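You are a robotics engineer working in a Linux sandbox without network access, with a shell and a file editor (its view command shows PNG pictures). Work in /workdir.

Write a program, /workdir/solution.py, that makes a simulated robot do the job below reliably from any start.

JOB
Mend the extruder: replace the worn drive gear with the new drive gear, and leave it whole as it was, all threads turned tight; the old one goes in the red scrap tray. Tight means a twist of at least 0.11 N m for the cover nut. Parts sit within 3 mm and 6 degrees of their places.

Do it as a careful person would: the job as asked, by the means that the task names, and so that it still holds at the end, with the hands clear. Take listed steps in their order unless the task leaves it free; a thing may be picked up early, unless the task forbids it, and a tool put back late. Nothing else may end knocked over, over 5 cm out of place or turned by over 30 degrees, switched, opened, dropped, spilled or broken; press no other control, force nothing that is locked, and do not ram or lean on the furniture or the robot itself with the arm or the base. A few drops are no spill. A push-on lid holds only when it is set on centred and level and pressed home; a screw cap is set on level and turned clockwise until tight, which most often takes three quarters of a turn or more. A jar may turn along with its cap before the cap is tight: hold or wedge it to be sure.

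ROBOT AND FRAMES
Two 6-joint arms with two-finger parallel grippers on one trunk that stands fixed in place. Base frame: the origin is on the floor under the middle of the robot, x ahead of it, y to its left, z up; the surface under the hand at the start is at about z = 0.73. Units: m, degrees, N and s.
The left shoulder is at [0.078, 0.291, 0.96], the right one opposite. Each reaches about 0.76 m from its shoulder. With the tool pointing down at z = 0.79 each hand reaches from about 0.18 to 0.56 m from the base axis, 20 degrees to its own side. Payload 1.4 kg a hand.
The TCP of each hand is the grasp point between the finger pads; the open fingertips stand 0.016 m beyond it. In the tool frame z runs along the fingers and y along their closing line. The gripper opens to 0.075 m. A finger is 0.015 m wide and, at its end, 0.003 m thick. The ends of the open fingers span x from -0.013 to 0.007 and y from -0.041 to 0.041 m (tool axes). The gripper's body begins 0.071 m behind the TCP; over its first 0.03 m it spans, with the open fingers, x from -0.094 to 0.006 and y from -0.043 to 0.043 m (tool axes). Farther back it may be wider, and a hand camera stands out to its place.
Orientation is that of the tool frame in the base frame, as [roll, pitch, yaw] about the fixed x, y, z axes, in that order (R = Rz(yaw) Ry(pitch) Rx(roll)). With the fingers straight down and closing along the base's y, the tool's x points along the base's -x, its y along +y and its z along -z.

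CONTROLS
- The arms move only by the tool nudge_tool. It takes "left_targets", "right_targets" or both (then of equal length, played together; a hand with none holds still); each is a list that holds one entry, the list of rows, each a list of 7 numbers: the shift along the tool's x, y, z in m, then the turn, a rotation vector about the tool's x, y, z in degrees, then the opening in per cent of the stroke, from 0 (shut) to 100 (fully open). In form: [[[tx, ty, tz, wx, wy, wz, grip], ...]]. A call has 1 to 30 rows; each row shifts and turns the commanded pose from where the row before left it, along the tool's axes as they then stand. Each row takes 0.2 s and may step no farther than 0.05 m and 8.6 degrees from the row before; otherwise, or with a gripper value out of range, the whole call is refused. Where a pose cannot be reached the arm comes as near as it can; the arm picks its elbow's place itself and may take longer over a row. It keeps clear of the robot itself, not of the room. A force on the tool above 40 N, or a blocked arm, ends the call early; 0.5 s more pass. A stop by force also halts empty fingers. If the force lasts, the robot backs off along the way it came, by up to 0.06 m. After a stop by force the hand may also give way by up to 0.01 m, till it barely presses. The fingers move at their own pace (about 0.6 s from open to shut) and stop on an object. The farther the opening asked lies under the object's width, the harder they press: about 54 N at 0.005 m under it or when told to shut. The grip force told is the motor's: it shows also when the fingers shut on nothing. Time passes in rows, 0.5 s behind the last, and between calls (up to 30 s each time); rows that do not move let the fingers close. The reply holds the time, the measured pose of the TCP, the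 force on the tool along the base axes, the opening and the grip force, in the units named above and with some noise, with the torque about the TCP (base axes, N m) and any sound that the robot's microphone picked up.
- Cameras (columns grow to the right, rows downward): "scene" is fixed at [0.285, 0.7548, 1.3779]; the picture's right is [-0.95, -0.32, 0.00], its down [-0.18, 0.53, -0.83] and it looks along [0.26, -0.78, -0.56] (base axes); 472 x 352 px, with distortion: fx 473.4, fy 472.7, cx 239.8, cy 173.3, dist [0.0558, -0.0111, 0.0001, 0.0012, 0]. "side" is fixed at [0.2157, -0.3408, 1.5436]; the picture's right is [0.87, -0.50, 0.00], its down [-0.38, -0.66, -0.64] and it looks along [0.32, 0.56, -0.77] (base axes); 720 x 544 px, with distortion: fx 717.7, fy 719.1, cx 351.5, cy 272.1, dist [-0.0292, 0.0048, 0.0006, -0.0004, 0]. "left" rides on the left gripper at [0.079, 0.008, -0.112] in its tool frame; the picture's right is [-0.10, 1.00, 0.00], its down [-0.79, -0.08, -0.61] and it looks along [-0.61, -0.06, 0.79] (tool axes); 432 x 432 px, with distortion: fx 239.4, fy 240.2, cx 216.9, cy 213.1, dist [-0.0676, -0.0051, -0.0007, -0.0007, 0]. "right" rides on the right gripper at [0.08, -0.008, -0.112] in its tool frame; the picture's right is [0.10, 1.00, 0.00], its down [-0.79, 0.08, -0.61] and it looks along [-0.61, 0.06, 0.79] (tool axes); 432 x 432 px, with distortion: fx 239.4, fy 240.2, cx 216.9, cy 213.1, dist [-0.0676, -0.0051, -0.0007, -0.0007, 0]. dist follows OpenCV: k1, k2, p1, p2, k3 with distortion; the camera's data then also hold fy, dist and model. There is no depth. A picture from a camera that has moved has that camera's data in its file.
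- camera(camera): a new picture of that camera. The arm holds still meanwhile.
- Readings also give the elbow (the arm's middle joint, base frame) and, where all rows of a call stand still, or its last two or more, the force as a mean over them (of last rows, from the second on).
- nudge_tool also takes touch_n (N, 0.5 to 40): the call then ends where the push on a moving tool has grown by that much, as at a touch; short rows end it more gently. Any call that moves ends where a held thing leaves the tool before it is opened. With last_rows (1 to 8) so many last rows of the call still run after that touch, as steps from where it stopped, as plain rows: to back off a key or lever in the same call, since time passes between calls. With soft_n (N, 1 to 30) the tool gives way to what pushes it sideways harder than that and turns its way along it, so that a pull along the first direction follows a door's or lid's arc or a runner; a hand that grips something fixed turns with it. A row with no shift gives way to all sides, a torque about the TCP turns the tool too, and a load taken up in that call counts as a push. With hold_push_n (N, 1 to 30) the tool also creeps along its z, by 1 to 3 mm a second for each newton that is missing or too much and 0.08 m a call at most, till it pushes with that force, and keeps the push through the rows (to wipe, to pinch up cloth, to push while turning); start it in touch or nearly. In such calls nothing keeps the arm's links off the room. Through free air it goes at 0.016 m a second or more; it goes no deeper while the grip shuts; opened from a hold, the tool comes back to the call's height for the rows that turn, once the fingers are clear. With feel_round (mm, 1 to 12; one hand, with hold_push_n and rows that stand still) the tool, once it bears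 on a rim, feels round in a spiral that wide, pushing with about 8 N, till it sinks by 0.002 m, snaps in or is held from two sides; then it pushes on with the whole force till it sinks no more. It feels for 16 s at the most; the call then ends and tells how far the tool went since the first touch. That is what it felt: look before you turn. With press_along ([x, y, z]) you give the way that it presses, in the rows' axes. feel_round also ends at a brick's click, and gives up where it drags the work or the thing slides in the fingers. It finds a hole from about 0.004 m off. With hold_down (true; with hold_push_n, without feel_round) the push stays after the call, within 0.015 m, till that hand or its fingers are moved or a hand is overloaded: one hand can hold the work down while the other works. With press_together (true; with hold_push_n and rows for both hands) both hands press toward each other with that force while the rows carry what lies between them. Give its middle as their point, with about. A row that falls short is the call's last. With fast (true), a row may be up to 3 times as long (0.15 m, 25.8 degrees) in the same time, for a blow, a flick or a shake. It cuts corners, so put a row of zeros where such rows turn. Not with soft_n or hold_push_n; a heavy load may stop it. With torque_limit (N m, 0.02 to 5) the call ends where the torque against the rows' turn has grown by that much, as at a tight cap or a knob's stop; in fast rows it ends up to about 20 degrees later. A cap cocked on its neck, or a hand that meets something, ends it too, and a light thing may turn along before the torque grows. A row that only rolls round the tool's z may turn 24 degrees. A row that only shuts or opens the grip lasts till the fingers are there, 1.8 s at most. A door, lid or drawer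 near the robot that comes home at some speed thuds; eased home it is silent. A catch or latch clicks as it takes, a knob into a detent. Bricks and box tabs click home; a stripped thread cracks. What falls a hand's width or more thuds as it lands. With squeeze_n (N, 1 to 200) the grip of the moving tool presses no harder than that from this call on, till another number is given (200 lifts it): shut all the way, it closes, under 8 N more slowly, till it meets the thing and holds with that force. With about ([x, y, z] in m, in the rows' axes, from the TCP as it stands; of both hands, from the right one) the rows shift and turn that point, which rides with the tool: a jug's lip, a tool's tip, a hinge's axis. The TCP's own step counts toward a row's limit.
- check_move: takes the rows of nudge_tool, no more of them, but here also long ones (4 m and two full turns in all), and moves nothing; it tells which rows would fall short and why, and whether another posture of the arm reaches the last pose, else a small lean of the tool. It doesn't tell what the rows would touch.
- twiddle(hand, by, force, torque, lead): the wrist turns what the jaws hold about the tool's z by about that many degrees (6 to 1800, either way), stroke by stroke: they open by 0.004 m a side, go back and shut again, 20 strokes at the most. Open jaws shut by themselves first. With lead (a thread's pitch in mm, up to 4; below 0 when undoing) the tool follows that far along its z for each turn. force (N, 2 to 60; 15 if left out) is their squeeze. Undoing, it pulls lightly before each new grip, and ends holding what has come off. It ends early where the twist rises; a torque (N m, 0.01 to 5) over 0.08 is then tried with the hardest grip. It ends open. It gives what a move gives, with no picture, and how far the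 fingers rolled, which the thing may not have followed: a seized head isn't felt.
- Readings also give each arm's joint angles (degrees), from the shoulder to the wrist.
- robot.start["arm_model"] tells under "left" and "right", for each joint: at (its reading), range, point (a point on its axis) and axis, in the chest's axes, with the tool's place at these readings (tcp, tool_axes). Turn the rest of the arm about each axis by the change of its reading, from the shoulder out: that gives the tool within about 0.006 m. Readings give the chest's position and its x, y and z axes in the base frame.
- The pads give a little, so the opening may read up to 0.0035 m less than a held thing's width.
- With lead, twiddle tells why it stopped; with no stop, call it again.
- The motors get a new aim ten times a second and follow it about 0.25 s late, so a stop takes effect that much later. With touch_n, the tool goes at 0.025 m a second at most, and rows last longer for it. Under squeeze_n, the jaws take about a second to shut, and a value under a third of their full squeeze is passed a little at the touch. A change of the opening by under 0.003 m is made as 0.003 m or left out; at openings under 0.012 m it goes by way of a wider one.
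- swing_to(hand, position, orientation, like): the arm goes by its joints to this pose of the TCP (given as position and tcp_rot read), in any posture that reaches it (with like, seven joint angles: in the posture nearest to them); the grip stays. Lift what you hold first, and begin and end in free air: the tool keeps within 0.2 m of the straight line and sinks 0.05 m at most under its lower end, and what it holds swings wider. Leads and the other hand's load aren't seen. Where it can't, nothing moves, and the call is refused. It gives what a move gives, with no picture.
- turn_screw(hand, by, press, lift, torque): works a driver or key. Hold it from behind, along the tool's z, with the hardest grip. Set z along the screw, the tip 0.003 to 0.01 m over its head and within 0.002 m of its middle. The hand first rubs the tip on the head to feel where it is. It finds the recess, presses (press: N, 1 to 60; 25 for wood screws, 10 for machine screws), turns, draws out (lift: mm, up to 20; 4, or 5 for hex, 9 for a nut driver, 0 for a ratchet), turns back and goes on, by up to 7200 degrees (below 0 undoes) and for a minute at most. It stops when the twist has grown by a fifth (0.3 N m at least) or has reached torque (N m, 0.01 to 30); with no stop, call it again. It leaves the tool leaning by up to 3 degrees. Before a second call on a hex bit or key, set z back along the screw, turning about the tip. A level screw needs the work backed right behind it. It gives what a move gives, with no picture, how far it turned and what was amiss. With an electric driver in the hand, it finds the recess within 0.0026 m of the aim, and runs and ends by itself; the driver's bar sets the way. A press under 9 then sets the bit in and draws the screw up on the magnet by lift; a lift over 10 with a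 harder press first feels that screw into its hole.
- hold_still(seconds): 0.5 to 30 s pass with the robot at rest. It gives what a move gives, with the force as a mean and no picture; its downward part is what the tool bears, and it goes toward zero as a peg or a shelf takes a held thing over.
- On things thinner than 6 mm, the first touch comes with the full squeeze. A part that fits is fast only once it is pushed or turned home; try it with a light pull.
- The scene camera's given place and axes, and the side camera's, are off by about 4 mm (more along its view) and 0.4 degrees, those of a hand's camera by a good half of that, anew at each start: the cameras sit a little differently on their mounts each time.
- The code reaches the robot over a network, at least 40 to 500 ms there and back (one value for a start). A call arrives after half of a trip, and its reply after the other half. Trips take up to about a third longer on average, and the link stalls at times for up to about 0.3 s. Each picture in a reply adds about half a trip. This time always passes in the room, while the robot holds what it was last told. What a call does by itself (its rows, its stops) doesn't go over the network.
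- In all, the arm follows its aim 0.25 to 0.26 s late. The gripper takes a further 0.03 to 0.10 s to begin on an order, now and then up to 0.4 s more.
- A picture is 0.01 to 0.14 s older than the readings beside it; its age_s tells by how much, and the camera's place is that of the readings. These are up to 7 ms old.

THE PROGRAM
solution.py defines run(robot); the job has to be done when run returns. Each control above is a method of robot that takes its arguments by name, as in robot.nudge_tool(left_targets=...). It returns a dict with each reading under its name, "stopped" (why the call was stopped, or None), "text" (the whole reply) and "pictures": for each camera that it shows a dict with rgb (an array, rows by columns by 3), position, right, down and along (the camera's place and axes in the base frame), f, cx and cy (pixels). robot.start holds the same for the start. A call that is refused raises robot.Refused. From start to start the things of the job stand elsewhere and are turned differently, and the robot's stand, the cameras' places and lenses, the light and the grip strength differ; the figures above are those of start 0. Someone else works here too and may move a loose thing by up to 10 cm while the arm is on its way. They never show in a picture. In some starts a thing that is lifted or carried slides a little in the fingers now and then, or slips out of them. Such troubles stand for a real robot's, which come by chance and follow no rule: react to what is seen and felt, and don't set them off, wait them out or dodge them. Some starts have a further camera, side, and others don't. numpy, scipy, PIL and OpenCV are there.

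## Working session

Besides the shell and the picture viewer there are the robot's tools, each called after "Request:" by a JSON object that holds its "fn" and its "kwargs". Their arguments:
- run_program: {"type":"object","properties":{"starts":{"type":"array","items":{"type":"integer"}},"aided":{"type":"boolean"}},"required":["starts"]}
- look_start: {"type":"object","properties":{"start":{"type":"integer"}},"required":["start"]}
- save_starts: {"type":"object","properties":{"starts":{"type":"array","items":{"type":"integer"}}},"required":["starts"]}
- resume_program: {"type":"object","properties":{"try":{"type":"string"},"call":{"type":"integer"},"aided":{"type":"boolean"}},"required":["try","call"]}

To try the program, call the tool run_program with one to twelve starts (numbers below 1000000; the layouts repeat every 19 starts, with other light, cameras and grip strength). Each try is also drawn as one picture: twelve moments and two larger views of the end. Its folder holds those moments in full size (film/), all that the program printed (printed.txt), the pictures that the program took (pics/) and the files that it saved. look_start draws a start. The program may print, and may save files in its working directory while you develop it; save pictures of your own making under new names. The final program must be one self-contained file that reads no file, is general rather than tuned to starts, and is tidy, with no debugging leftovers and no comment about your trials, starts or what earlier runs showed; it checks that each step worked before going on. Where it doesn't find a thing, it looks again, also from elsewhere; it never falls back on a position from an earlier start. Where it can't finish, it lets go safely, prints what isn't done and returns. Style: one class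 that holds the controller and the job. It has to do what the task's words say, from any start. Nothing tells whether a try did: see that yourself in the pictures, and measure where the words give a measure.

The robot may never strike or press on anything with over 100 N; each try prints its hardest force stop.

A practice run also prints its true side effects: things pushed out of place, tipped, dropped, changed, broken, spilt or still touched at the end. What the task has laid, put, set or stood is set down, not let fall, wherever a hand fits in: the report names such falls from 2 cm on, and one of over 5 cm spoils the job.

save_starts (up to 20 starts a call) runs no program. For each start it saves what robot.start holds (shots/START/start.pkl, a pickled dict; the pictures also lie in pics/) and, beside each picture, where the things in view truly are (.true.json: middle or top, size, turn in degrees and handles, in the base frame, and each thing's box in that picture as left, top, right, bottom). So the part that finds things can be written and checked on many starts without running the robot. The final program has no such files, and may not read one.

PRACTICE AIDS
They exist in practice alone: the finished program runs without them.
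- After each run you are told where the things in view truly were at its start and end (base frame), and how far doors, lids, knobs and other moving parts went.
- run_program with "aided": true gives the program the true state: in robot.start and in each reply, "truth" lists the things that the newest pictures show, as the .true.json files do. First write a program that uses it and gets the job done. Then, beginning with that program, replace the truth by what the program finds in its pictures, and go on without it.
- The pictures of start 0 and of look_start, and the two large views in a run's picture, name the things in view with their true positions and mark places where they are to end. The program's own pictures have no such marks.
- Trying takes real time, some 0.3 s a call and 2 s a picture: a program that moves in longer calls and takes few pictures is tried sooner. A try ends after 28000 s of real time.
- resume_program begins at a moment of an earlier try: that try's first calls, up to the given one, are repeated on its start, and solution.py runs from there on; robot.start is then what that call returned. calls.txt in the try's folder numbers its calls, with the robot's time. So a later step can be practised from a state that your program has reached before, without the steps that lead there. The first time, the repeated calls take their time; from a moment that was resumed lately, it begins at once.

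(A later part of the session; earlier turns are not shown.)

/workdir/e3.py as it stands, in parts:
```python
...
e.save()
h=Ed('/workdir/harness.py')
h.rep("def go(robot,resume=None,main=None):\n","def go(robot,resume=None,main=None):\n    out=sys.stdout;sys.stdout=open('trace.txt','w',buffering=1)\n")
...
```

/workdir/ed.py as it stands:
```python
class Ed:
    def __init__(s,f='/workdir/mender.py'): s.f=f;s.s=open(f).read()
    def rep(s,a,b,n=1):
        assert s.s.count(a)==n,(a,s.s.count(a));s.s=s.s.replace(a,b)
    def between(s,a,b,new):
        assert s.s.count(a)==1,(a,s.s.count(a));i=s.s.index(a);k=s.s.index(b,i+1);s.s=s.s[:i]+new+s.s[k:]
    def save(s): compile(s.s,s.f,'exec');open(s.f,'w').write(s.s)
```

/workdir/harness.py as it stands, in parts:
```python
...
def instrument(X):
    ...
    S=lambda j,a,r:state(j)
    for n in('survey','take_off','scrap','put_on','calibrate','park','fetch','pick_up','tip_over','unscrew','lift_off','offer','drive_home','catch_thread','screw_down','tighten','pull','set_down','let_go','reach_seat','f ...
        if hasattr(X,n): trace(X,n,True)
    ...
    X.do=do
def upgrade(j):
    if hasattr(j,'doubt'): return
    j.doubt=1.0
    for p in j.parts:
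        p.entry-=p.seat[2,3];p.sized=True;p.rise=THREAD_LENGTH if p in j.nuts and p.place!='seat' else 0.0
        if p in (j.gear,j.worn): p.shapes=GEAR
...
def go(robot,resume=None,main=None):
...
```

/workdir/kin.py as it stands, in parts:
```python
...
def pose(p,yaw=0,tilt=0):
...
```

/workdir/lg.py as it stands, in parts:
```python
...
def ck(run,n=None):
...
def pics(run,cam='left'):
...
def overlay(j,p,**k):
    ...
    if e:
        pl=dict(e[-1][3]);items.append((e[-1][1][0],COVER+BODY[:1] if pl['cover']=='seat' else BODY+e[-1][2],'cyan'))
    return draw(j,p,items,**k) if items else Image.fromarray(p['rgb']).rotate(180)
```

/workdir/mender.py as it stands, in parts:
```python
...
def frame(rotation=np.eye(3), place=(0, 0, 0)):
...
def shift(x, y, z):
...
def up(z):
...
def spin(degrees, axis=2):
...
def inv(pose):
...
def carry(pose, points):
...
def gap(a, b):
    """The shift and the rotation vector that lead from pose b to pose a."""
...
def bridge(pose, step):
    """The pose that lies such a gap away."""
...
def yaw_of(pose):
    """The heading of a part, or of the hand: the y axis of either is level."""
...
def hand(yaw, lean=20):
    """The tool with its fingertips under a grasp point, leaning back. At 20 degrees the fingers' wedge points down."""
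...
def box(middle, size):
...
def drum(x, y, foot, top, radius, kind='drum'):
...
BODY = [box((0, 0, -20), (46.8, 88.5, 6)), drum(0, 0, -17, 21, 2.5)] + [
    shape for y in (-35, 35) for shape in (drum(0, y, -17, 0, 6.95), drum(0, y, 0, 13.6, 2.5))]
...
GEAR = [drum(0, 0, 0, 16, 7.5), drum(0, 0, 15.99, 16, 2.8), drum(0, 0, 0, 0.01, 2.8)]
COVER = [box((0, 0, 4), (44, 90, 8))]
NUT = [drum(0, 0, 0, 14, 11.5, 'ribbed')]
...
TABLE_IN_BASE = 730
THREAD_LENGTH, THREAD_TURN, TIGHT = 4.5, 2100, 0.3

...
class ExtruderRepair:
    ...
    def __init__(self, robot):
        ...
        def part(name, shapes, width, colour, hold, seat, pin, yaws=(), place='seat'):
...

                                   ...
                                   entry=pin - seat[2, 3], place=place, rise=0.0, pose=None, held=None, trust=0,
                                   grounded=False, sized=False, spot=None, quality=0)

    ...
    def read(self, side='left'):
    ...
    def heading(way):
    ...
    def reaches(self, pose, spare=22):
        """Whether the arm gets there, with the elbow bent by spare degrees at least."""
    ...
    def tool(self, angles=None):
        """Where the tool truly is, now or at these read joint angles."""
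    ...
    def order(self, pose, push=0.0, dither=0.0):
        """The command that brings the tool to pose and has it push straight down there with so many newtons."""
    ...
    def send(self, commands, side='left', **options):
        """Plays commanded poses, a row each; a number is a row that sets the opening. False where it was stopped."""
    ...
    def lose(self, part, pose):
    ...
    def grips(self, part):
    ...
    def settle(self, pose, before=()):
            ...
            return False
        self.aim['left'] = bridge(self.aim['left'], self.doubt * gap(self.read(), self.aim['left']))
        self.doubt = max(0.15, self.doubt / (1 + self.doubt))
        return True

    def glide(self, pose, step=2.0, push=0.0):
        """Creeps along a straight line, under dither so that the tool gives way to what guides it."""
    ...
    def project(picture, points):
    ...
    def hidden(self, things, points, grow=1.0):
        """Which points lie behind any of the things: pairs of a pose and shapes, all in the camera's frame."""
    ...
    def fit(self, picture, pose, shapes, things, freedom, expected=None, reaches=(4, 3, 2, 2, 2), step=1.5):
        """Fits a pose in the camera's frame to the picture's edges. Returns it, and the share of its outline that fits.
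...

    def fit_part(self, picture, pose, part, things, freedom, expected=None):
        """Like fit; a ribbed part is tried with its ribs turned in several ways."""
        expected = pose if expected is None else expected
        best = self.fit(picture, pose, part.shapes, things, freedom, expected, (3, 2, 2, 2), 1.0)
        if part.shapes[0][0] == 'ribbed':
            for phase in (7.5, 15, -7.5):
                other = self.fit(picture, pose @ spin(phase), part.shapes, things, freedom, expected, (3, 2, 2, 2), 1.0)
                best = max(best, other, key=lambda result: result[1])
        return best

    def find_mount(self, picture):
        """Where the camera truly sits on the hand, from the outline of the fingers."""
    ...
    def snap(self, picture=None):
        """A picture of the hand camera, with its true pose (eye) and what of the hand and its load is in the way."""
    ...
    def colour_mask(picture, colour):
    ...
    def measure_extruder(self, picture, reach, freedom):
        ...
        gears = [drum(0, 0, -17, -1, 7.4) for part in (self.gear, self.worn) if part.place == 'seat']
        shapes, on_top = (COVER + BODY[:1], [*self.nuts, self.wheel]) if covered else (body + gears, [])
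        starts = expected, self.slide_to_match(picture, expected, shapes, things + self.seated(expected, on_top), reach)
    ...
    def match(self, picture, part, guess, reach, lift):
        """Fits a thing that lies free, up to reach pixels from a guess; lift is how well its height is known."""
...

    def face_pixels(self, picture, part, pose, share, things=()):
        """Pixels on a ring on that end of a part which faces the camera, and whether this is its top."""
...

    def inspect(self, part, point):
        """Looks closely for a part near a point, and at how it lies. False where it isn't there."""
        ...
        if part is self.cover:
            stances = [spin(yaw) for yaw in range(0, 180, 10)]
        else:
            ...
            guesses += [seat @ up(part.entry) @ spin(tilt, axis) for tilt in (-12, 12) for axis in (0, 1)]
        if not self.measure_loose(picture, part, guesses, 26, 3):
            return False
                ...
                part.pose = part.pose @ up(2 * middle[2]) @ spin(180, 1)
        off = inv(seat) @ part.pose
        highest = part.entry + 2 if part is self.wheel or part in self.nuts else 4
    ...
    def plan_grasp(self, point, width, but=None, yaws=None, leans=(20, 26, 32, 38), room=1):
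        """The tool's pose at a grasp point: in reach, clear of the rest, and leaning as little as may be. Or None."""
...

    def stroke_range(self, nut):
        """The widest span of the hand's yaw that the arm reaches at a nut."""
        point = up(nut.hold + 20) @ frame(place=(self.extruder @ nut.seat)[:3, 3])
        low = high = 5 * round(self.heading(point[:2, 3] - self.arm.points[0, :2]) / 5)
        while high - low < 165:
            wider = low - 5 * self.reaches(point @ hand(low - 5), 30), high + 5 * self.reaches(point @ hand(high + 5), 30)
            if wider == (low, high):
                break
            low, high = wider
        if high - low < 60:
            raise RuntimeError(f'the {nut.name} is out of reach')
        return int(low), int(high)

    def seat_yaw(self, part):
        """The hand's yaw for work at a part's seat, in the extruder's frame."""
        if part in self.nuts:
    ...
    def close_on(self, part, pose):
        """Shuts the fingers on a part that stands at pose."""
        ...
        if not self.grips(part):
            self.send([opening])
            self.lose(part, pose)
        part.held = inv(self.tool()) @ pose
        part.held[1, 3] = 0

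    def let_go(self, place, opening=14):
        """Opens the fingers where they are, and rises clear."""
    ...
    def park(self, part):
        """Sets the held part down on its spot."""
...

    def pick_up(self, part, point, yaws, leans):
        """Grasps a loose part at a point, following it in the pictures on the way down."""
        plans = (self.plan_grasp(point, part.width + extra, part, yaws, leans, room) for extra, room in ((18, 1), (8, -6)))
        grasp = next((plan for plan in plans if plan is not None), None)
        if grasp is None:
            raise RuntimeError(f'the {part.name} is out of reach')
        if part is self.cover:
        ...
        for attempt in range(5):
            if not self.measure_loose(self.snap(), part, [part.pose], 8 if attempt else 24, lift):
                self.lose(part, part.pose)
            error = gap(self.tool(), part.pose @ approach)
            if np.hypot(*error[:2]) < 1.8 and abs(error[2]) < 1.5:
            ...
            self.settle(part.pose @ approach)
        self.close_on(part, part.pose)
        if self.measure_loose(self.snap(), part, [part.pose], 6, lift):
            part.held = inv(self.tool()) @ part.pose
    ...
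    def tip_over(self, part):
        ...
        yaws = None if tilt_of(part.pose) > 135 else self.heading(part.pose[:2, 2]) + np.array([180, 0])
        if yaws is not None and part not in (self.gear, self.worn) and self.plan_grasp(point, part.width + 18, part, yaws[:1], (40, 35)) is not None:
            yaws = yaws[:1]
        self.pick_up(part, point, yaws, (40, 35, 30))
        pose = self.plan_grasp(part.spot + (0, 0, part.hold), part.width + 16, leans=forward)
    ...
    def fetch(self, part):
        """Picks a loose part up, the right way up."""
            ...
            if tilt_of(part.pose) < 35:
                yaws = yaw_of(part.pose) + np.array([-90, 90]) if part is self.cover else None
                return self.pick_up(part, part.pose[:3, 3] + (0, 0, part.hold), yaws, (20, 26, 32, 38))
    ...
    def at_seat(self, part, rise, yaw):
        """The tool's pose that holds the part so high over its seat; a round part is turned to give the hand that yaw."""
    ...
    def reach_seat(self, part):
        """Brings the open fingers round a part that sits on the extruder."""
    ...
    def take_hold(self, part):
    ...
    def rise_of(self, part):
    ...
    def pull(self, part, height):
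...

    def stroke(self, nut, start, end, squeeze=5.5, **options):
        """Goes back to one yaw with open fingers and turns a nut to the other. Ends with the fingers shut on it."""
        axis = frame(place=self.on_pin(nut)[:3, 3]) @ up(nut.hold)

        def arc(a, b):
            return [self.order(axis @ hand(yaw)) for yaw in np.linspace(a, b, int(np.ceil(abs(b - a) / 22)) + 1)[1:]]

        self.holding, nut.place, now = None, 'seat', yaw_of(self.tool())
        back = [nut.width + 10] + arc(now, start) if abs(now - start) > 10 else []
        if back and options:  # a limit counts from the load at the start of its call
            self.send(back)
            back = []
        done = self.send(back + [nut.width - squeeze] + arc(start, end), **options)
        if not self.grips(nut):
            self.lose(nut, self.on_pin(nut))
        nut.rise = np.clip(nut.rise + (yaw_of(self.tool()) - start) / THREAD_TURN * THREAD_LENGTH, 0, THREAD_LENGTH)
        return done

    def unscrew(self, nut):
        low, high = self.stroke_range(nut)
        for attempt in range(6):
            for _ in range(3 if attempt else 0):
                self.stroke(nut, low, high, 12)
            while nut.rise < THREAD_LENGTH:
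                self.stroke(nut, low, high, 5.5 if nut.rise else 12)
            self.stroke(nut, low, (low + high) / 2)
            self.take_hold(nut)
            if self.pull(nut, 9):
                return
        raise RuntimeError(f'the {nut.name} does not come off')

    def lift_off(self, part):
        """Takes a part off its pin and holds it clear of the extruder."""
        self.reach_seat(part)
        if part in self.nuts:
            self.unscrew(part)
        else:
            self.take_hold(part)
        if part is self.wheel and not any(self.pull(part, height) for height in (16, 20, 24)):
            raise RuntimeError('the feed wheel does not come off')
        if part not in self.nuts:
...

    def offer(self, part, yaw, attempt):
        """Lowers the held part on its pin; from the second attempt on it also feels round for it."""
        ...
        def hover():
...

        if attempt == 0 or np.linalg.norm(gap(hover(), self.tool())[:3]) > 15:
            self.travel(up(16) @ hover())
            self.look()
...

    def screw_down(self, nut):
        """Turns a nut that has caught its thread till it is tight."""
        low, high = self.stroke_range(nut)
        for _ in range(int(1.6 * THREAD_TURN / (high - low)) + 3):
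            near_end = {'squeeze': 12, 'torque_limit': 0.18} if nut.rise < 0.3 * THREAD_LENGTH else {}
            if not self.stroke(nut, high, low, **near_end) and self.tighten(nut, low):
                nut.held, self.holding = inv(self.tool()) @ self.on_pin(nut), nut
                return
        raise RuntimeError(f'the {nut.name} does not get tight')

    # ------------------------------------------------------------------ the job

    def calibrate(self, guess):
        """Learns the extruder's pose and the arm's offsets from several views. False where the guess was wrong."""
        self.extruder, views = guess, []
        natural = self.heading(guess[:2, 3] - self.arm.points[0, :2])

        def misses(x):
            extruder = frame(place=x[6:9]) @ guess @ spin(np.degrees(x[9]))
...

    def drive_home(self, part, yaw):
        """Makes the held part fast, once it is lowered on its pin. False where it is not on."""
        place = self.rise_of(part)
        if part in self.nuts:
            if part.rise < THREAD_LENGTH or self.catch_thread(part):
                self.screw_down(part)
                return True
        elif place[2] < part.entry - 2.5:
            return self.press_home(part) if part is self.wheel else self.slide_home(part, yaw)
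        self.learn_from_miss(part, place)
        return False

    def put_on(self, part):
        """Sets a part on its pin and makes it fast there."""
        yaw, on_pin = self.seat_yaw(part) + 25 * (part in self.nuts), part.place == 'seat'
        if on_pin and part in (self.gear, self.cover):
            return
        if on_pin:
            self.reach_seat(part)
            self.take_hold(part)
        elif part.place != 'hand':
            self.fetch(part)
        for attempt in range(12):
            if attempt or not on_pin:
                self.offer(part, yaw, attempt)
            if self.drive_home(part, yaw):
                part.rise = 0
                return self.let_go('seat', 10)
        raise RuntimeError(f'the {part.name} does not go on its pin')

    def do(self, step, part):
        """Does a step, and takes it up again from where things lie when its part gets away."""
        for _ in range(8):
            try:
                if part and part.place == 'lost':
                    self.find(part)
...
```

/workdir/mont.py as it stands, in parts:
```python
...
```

View /workdir/pics/v.png

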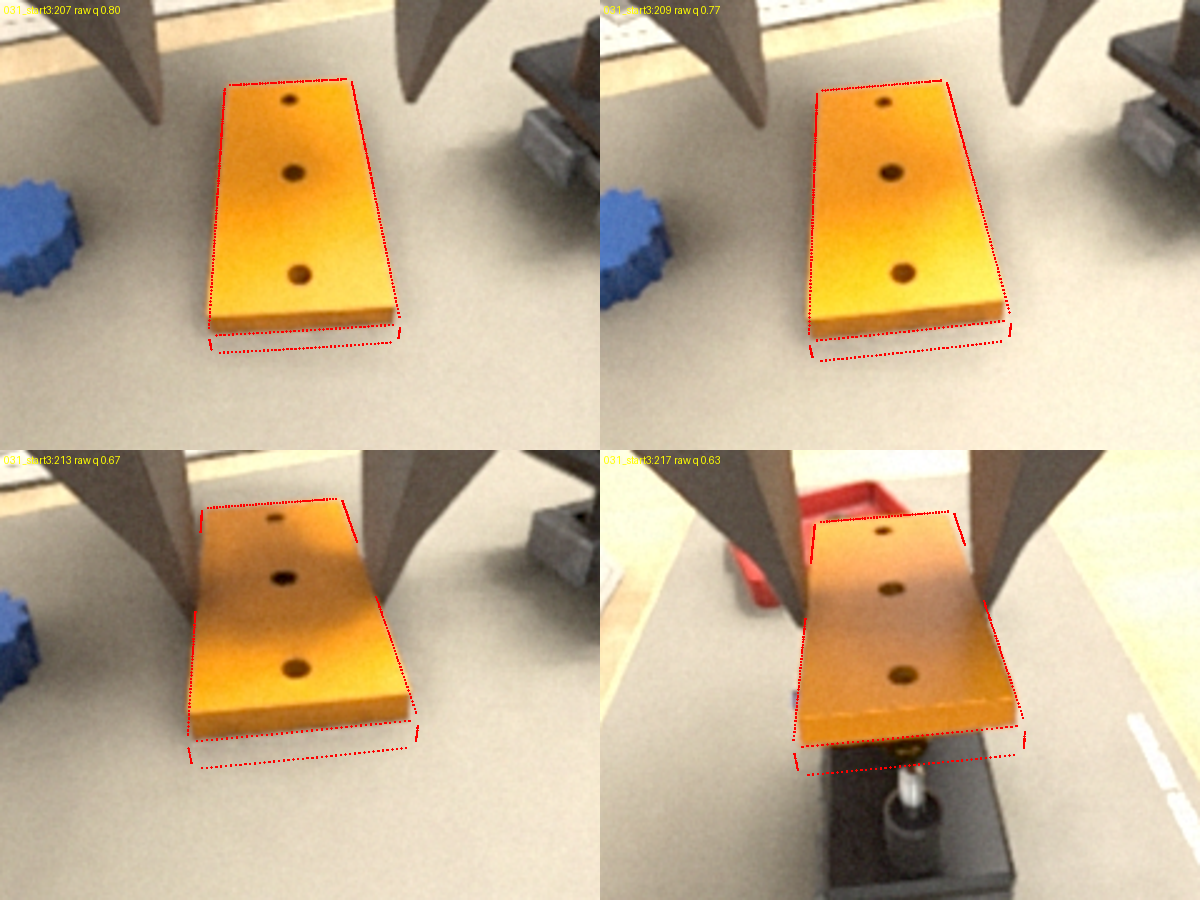

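```bash
cd /workdir && cp mender.py mender_v2.py && cat > e4.py <<'E'
from ed import Ed
e=Ed()
e.rep("COVER = [box((0, 0, 4), (44, 90, 8))]","COVER = [box((0, 0, 4), (44, 90, 8))] + [drum(0, y, 7.99, 8, radius) for y, radius in ((-35, 3.2), (0, 3.75), (35, 3.2))]")
e.rep("THREAD_LENGTH, THREAD_TURN, TIGHT = 4.5, 2100, 0.3","THREAD_LENGTH, THREAD_TURN, TIGHT = 4.5, 2170, 0.3\nLOST_MOTION = 5.3  # degrees of a stroke that the nut doesn't follow")
e.rep("(COVER + BODY[:1], [*self.nuts, self.wheel])","(COVER[:1] + BODY[:1], [*self.nuts, self.wheel])")
e.rep("grounded=False, sized=False, spot=None, quality=0)","grounded=False, sized=False, doubted=False, mirages=[], spot=None, quality=0)")
e.rep("""        self.aim['left'] = bridge(self.aim['left'], self.doubt * gap(self.read(), self.aim['left']))
""","""        miss = np.clip(gap(self.read(), self.aim['left']), -15 * self.doubt, 15 * self.doubt)
        self.aim['left'] = bridge(self.aim['left'], self.doubt * miss)
""")
e.between("    def fit_part(","    def find_mount(",'''    def fit_part(self, picture, pose, part, things, freedom, expected=None):
        """Like fit, from several starts, since one rib or edge is easily taken for the next."""
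        expected, kind = pose if expected is None else expected, part.shapes[0][0]
        others = {'ribbed': [spin(phase) for phase in (7.5, 15, -7.5)], 'box': [shift(0, y, 0) for y in (-7, -3, 3, 7)]}
        fits = (self.fit(picture, pose @ other, part.shapes, things, freedom, expected, (3, 2, 2, 2), 1.0)
                for other in [np.eye(4)] + others.get(kind, []))
        return max(fits, key=lambda result: result[1])

''')
e.between("    def face_pixels(","    def inspect(",'''    def pixels_of(self, picture, points):
        """Rows and columns of those points, in the camera's frame, that lie in the picture."""
        pixels = self.project(picture, points).round().astype(int)
        return tuple(pixels[((pixels >= 0) & (pixels < picture['rgb'].shape[1::-1])).all(1)].T[::-1])

    def colour_match(self, picture, part, pose, things):
        """How well a part shows its colour, from 0 to 1. Steel mirrors what is round it, so there it counts little."""
        middle, half = part.shapes[0][1:]
        points = carry(pose, middle + half * list(product(np.linspace(-0.6, 0.6, 4), repeat=3)))
        seen = self.colour_mask(picture, part.colour)[self.pixels_of(picture, points[~self.hidden(things, points)])]
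        share = min(1, 4 * seen.sum() / max(len(seen), 12))
        return 0.8 + 0.2 * share if 'steel' in part.colour else share

    def upside_down(self, picture, part):
        """Whether a nut or the wheel lies the other way than its pose says. Only their underside has a bore."""
        pose, (_, middle, half) = inv(picture['eye']) @ part.pose, part.shapes[0]
        top, angles = inv(pose)[2, 3] > middle[2], np.arange(24) * np.pi / 12
        rings = (np.c_[share * np.cos(angles), share * np.sin(angles), np.full(24, 1 if top else -1)] for share in (0.08, 0.55))
        centre, ring = (picture['rgb'][self.pixels_of(picture, carry(pose, middle + half * ring))].mean() for ring in rings)
        return top == (centre < 0.6 * ring)

    def measure_loose(self, picture, part, guesses, reach, lift, least=0.42):
        """Updates the pose of a part that lies free, from the best of the guesses. False where none fits."""
        pose, part.quality = max((self.match(picture, part, guess, reach, lift) for guess in guesses), key=lambda match: match[1])
        found = part.quality > least and sum(np.linalg.norm(pose[:2, 3] - place) < 8 for place in part.mirages) < 2
        if found:
            part.pose = pose
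        return found

''')
e.rep("stances = [spin(yaw) for yaw in range(0, 180, 10)]","stances = [spin(yaw_of(part.pose) + yaw) for yaw in range(-90, 90, 10)]")
e.between("        if not self.measure_loose(picture, part, guesses, 26, 3):","        off = inv(seat)",'''        if not self.measure_loose(picture, part, guesses, 26, 3, 0.55):
            return False
        if (part is self.wheel or part in self.nuts) and self.upside_down(picture, part):
            part.pose = part.pose @ up(2 * middle[2]) @ spin(180, 1)
''')
e.between("    def stroke_range(","    def seat_yaw(",'''    def stroke_range(self, nut):
        """The span of the hand's yaw at a nut: wide, but with the elbow well bent, where the arm is most exact."""
        point = up(nut.hold + 20) @ frame(place=(self.extruder @ nut.seat)[:3, 3])
        low = high = 5 * round(self.heading(point[:2, 3] - self.arm.points[0, :2]) / 5)
        while high - low < 165:
            spare = 26 if high - low < 80 else 37
            wider = low - 5 * self.reaches(point @ hand(low - 5), spare), high + 5 * self.reaches(point @ hand(high + 5), spare)
            if wider == (low, high):
                break
            low, high = wider
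        if high - low < 50:
            raise RuntimeError(f'the {nut.name} is out of reach')
        return int(low), int(high)

''')
e.rep("""            self.send([opening])
            self.lose(part, pose)
""","""            self.send([opening])
            part.mirages += [] if part.place == 'seat' else [pose[:2, 3]]
            self.lose(part, pose)
""")
e.between("    def pick_up(","        grasp = next((plan",'''    def pick_up(self, part, point, yaws, leans):
        """Grasps a loose part at a point, following it in the pictures. The first yaw keeps it the right way round."""
        choices = [yaws] if yaws is None or part in (self.gear, self.worn) else [yaws[:1], yaws]
        plans = (self.plan_grasp(point, part.width + extra, part, choice, leans, room)
                 for extra, room in ((18, 1), (8, -6)) for choice in choices)
''')
e.rep("""            if not self.measure_loose(self.snap(), part, [part.pose], 8 if attempt else 24, lift):
                self.lose(part, part.pose)
""","""            seen = self.measure_loose(self.snap(), part, [part.pose], 8 if attempt else 24, lift)
            if not (seen or attempt or part.doubted):
                part.doubted = True  # once it is found anew, the fingers decide
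                self.lose(part, part.pose)
""")
e.rep("""        self.close_on(part, part.pose)
        if self.measure_loose""","""        part.doubted = False
        self.close_on(part, part.pose)
        if self.measure_loose""")
e.between("        if yaws is not None and part not in (self.gear, self.worn) and","        self.pick_up(part, point, yaws, (40","")
e.rep("yaws = yaw_of(part.pose) + np.array([-90, 90]) if part is self.cover else None","yaws = yaw_of(part.pose) + self.seat_yaw(part) + np.array([0, 180]) if part is self.cover else None")
e.between("    def stroke(","    def offer(",'''    def stroke(self, nut, start, end, squeeze=5.5, **options):
        """Goes back to one yaw with open fingers and turns a nut to the other. Ends with the fingers shut on it."""
        axis = frame(place=self.on_pin(nut)[:3, 3]) @ up(nut.hold - 1)

        def arc(a, b):
            return [self.order(axis @ hand(yaw)) for yaw in np.linspace(a, b, int(np.ceil(abs(b - a) / 22)) + 1)[1:]]

        self.holding, nut.place = None, 'seat'
        back = [nut.width + 10] + arc(yaw_of(self.tool()), start) + [self.order(axis @ hand(start))] * 2
        if options:  # a limit counts from the load at the start of its call
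            self.send(back)
            back = []
        done = self.send(back + [nut.width - squeeze] + arc(start, end), **options)
        if not self.grips(nut):
            self.lose(nut, self.on_pin(nut))
        turned = end - start - np.sign(end - start) * LOST_MOTION if done else yaw_of(self.tool()) - start
        nut.rise = np.clip(nut.rise + turned / THREAD_TURN * THREAD_LENGTH, 0, THREAD_LENGTH)
        return done

    def unscrew(self, nut):
        """Turns a nut till it lifts off. A free nut that is let go may catch again, so one stroke spans the thread's end."""
        low, high = self.stroke_range(nut)
        last = min(high - low, 110)
        for _ in range(2 * THREAD_TURN // (high - low)):
            before_last = (1 - nut.rise / THREAD_LENGTH) * THREAD_TURN - last / 2
            if before_last < 12:
                break
            self.stroke(nut, low, min(high, low + before_last + LOST_MOTION), 5.5 if nut.rise else 12)
        start = (low + high - last) / 2
        for attempt in range(THREAD_TURN // last):
            if self.stroke(nut, start, start + last, 12, **({'torque_limit': 0.2} if attempt else {})):
                self.take_hold(nut)
                if self.pull(nut, 9):
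                    return
            elif attempt:  # it has caught again, and only comes free after a turn inward
                self.stroke(nut, start + 50, start)
        raise RuntimeError(f'the {nut.name} does not come off')

    def lift_off(self, part):
        """Takes a part off its pin and holds it clear of the extruder."""
        self.reach_seat(part)
        self.take_hold(part)
        if part in self.nuts:
            return self.unscrew(part)
        if part is self.wheel and not any(self.pull(part, height) for height in (16, 20, 24)):
            raise RuntimeError('the feed wheel does not come off')
        self.glide(self.at_seat(part, part.entry + 7, self.seat_yaw(part)), 2.5)

''')
e.rep("""        if attempt == 0 or np.linalg.norm(gap(hover(), self.tool())[:3]) > 15:
""","""        if attempt == 0 or np.linalg.norm(gap(hover(), self.tool()) * [1, 1, 1, 0, 0, 50]) > 15:
""")
e.between("    def screw_down(","    # ------------------------------------------------------------------ the job",'''    def screw_down(self, nut):
        """Turns a nut that has caught its thread till it is tight. One that binds early sits askew, and comes off again."""
        self.reach_seat(nut)
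        low, high = self.stroke_range(nut)
        for _ in range(int(1.6 * THREAD_TURN / (high - low)) + 3):
            if nut.rise > 0.3 * THREAD_LENGTH:
                self.stroke(nut, high, low)
                if self.last['left_moment'][2] > 0.22:
                    self.unscrew(nut)
                    raise LookupError(f'the {nut.name} sat askew')
            elif not self.stroke(nut, high, low, 12, torque_limit=0.18) and self.tighten(nut, low):
                nut.held, self.holding = inv(self.tool()) @ self.on_pin(nut), nut
                return self.let_go('seat', 10)
        nut.rise = THREAD_LENGTH
        self.send([nut.width + 10])
        self.lose(nut, self.on_pin(nut))

''')
e.between("    def drive_home(","    def do(",'''    def drive_home(self, part, yaw):
        """Makes the held part fast, once it is lowered on its pin. False where it is not on."""
        place = self.rise_of(part)
        if part in self.nuts:
            if self.catch_thread(part):
                return True
        elif place[2] < part.entry - 2.5:
            return self.press_home(part) if part is self.wheel else self.slide_home(part, yaw)
        self.learn_from_miss(part, place)
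        return False

    def set_on(self, part):
        """Sets a part on its pin. After many misses it is set down, to be grasped afresh."""
        yaw, on_pin = self.seat_yaw(part) + 25 * (part in self.nuts), part.place == 'seat'
        if on_pin:
            self.reach_seat(part)
            self.take_hold(part)
        elif part.place != 'hand':
            self.fetch(part)
        for attempt in range(7):
            if attempt or not on_pin:
                self.offer(part, yaw, attempt)
            if self.drive_home(part, yaw):
                return self.let_go('seat', 10)
        self.park(part)
        self.lose(part, part.pose)

    def put_on(self, part):
        if part.place != 'seat' or part is self.wheel or part.rise == THREAD_LENGTH:
            self.set_on(part)
        if part in self.nuts:
            self.screw_down(part)
        part.rise = 0

''')
e.rep("""        for _ in range(8):
            try:""","""        for _ in range(10):
            try:""")
e.save()
E
python3 e4.py && sed -i "s/COVER+BODY\[:1\]/COVER[:1]+BODY[:1]/" lg.py && sed -i "s/for n in('survey','take_off'/for n in('survey','set_on','take_off'/" harness.py && python3 - <<'E'
import re
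h=open('/workdir/harness.py').read()
a=h.index('def upgrade(j):');b=h.index('def go(')
h=h[:a]+'''def upgrade(j):
    for p in j.parts:
        if not hasattr(p,'mirages'): p.mirages=[];p.doubted=False
    if len(j.cover.shapes)==1: j.cover.shapes=j.cover.shapes+COVER[1:]
'''+h[b:]
open('/workdir/harness.py','w').write(h)
E
cat > w7.py <<'E'
"re-run loose matches of the logged runs with the present code"
from lg import *
import harness,sys,time
from multiprocessing import Pool
NAMES=harness.NAMES
def one(run):
    out=[]
    try: P=pics(run)
    except Exception as x: return out
    for p in P:
        F=[f for f in p.get('fits',[]) if f[0]=='loose']
        if not F or 'eye' not in p: continue
        j=ck(run,p['n']);harness.upgrade(j);T,sh,q=F[0][1:]
        kind=sh[0][0];r=sh[0][2][0]
        part=j.cover if kind=='box' else j.gear if kind=='drum' else j.wheel if r>13 else min(j.nuts,key=lambda n:1e9 if n.pose is None else np.linalg.norm(n.pose[:3,3]-(p['eye']@T)[:3,3]))
        part.place='lost';part.shapes=sh if kind!='box' else sh+COVER[1:]
        t=time.time();pose,q2=j.match(p,part,p['eye']@T,14,3);t=time.time()-t
        c=[t for t in p['truth'] or [] if t['name']==NAMES.get(part.name,'cover nut')]
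        d=min([np.linalg.norm(np.array(t['centre'][:2])*1e3-(p['eye']@T)[:2,3]) for t in c] or [999])
        out.append((part.name[:9],d<28,q,q2,np.linalg.norm(pose[:3,3]-(p['eye']@T)[:3,3]),run,p['n'],t))
    return out
if __name__=='__main__':
    R=sum(Pool(6).map(one,[d.split('/')[-1] for d in glob.glob('runs/03[01]_*')]),[])
    for name in sorted({r[0] for r in R}):
        for pos in (True,False):
            X=sorted([r for r in R if r[0]==name and r[1]==pos],key=lambda r:r[3] if pos else -r[3])
            if X: print(name,pos,len(X),'median %.2f t%.2f'%(np.median([r[3] for r in X]),np.mean([r[7] for r in X])),[f'{r[5][2:3]}{r[5][9:]}:{r[6]} {r[2]:.2f}>{r[3]:.2f} d{r[4]:.0f}' for r in X[:7]])
    print([f'{r[5]}:{r[6]} {r[2]:.2f}>{r[3]:.2f} d{r[4]:.0f}' for r in R if r[1] and r[4]>3.5])
E
nproc; python3 w7.py
```

```text
2
Still running in the background as job /tmp/bash_jobs.1000/e84a7c505120 (pid 6350).
```

```bash
cd /workdir; cat /tmp/bash_jobs.1000/e84a7c505120/stdout | tail -60; cat /tmp/bash_jobs.1000/e84a7c505120/stderr | tail; ls /tmp/bash_jobs.1000/e84a7c505120; ps aux | grep python | head
```

```text
2
pid
stderr
stdout
waiter
agent     6511  0.0  0.0   4320  2664 ?        S    05:51   0:00 grep python
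```

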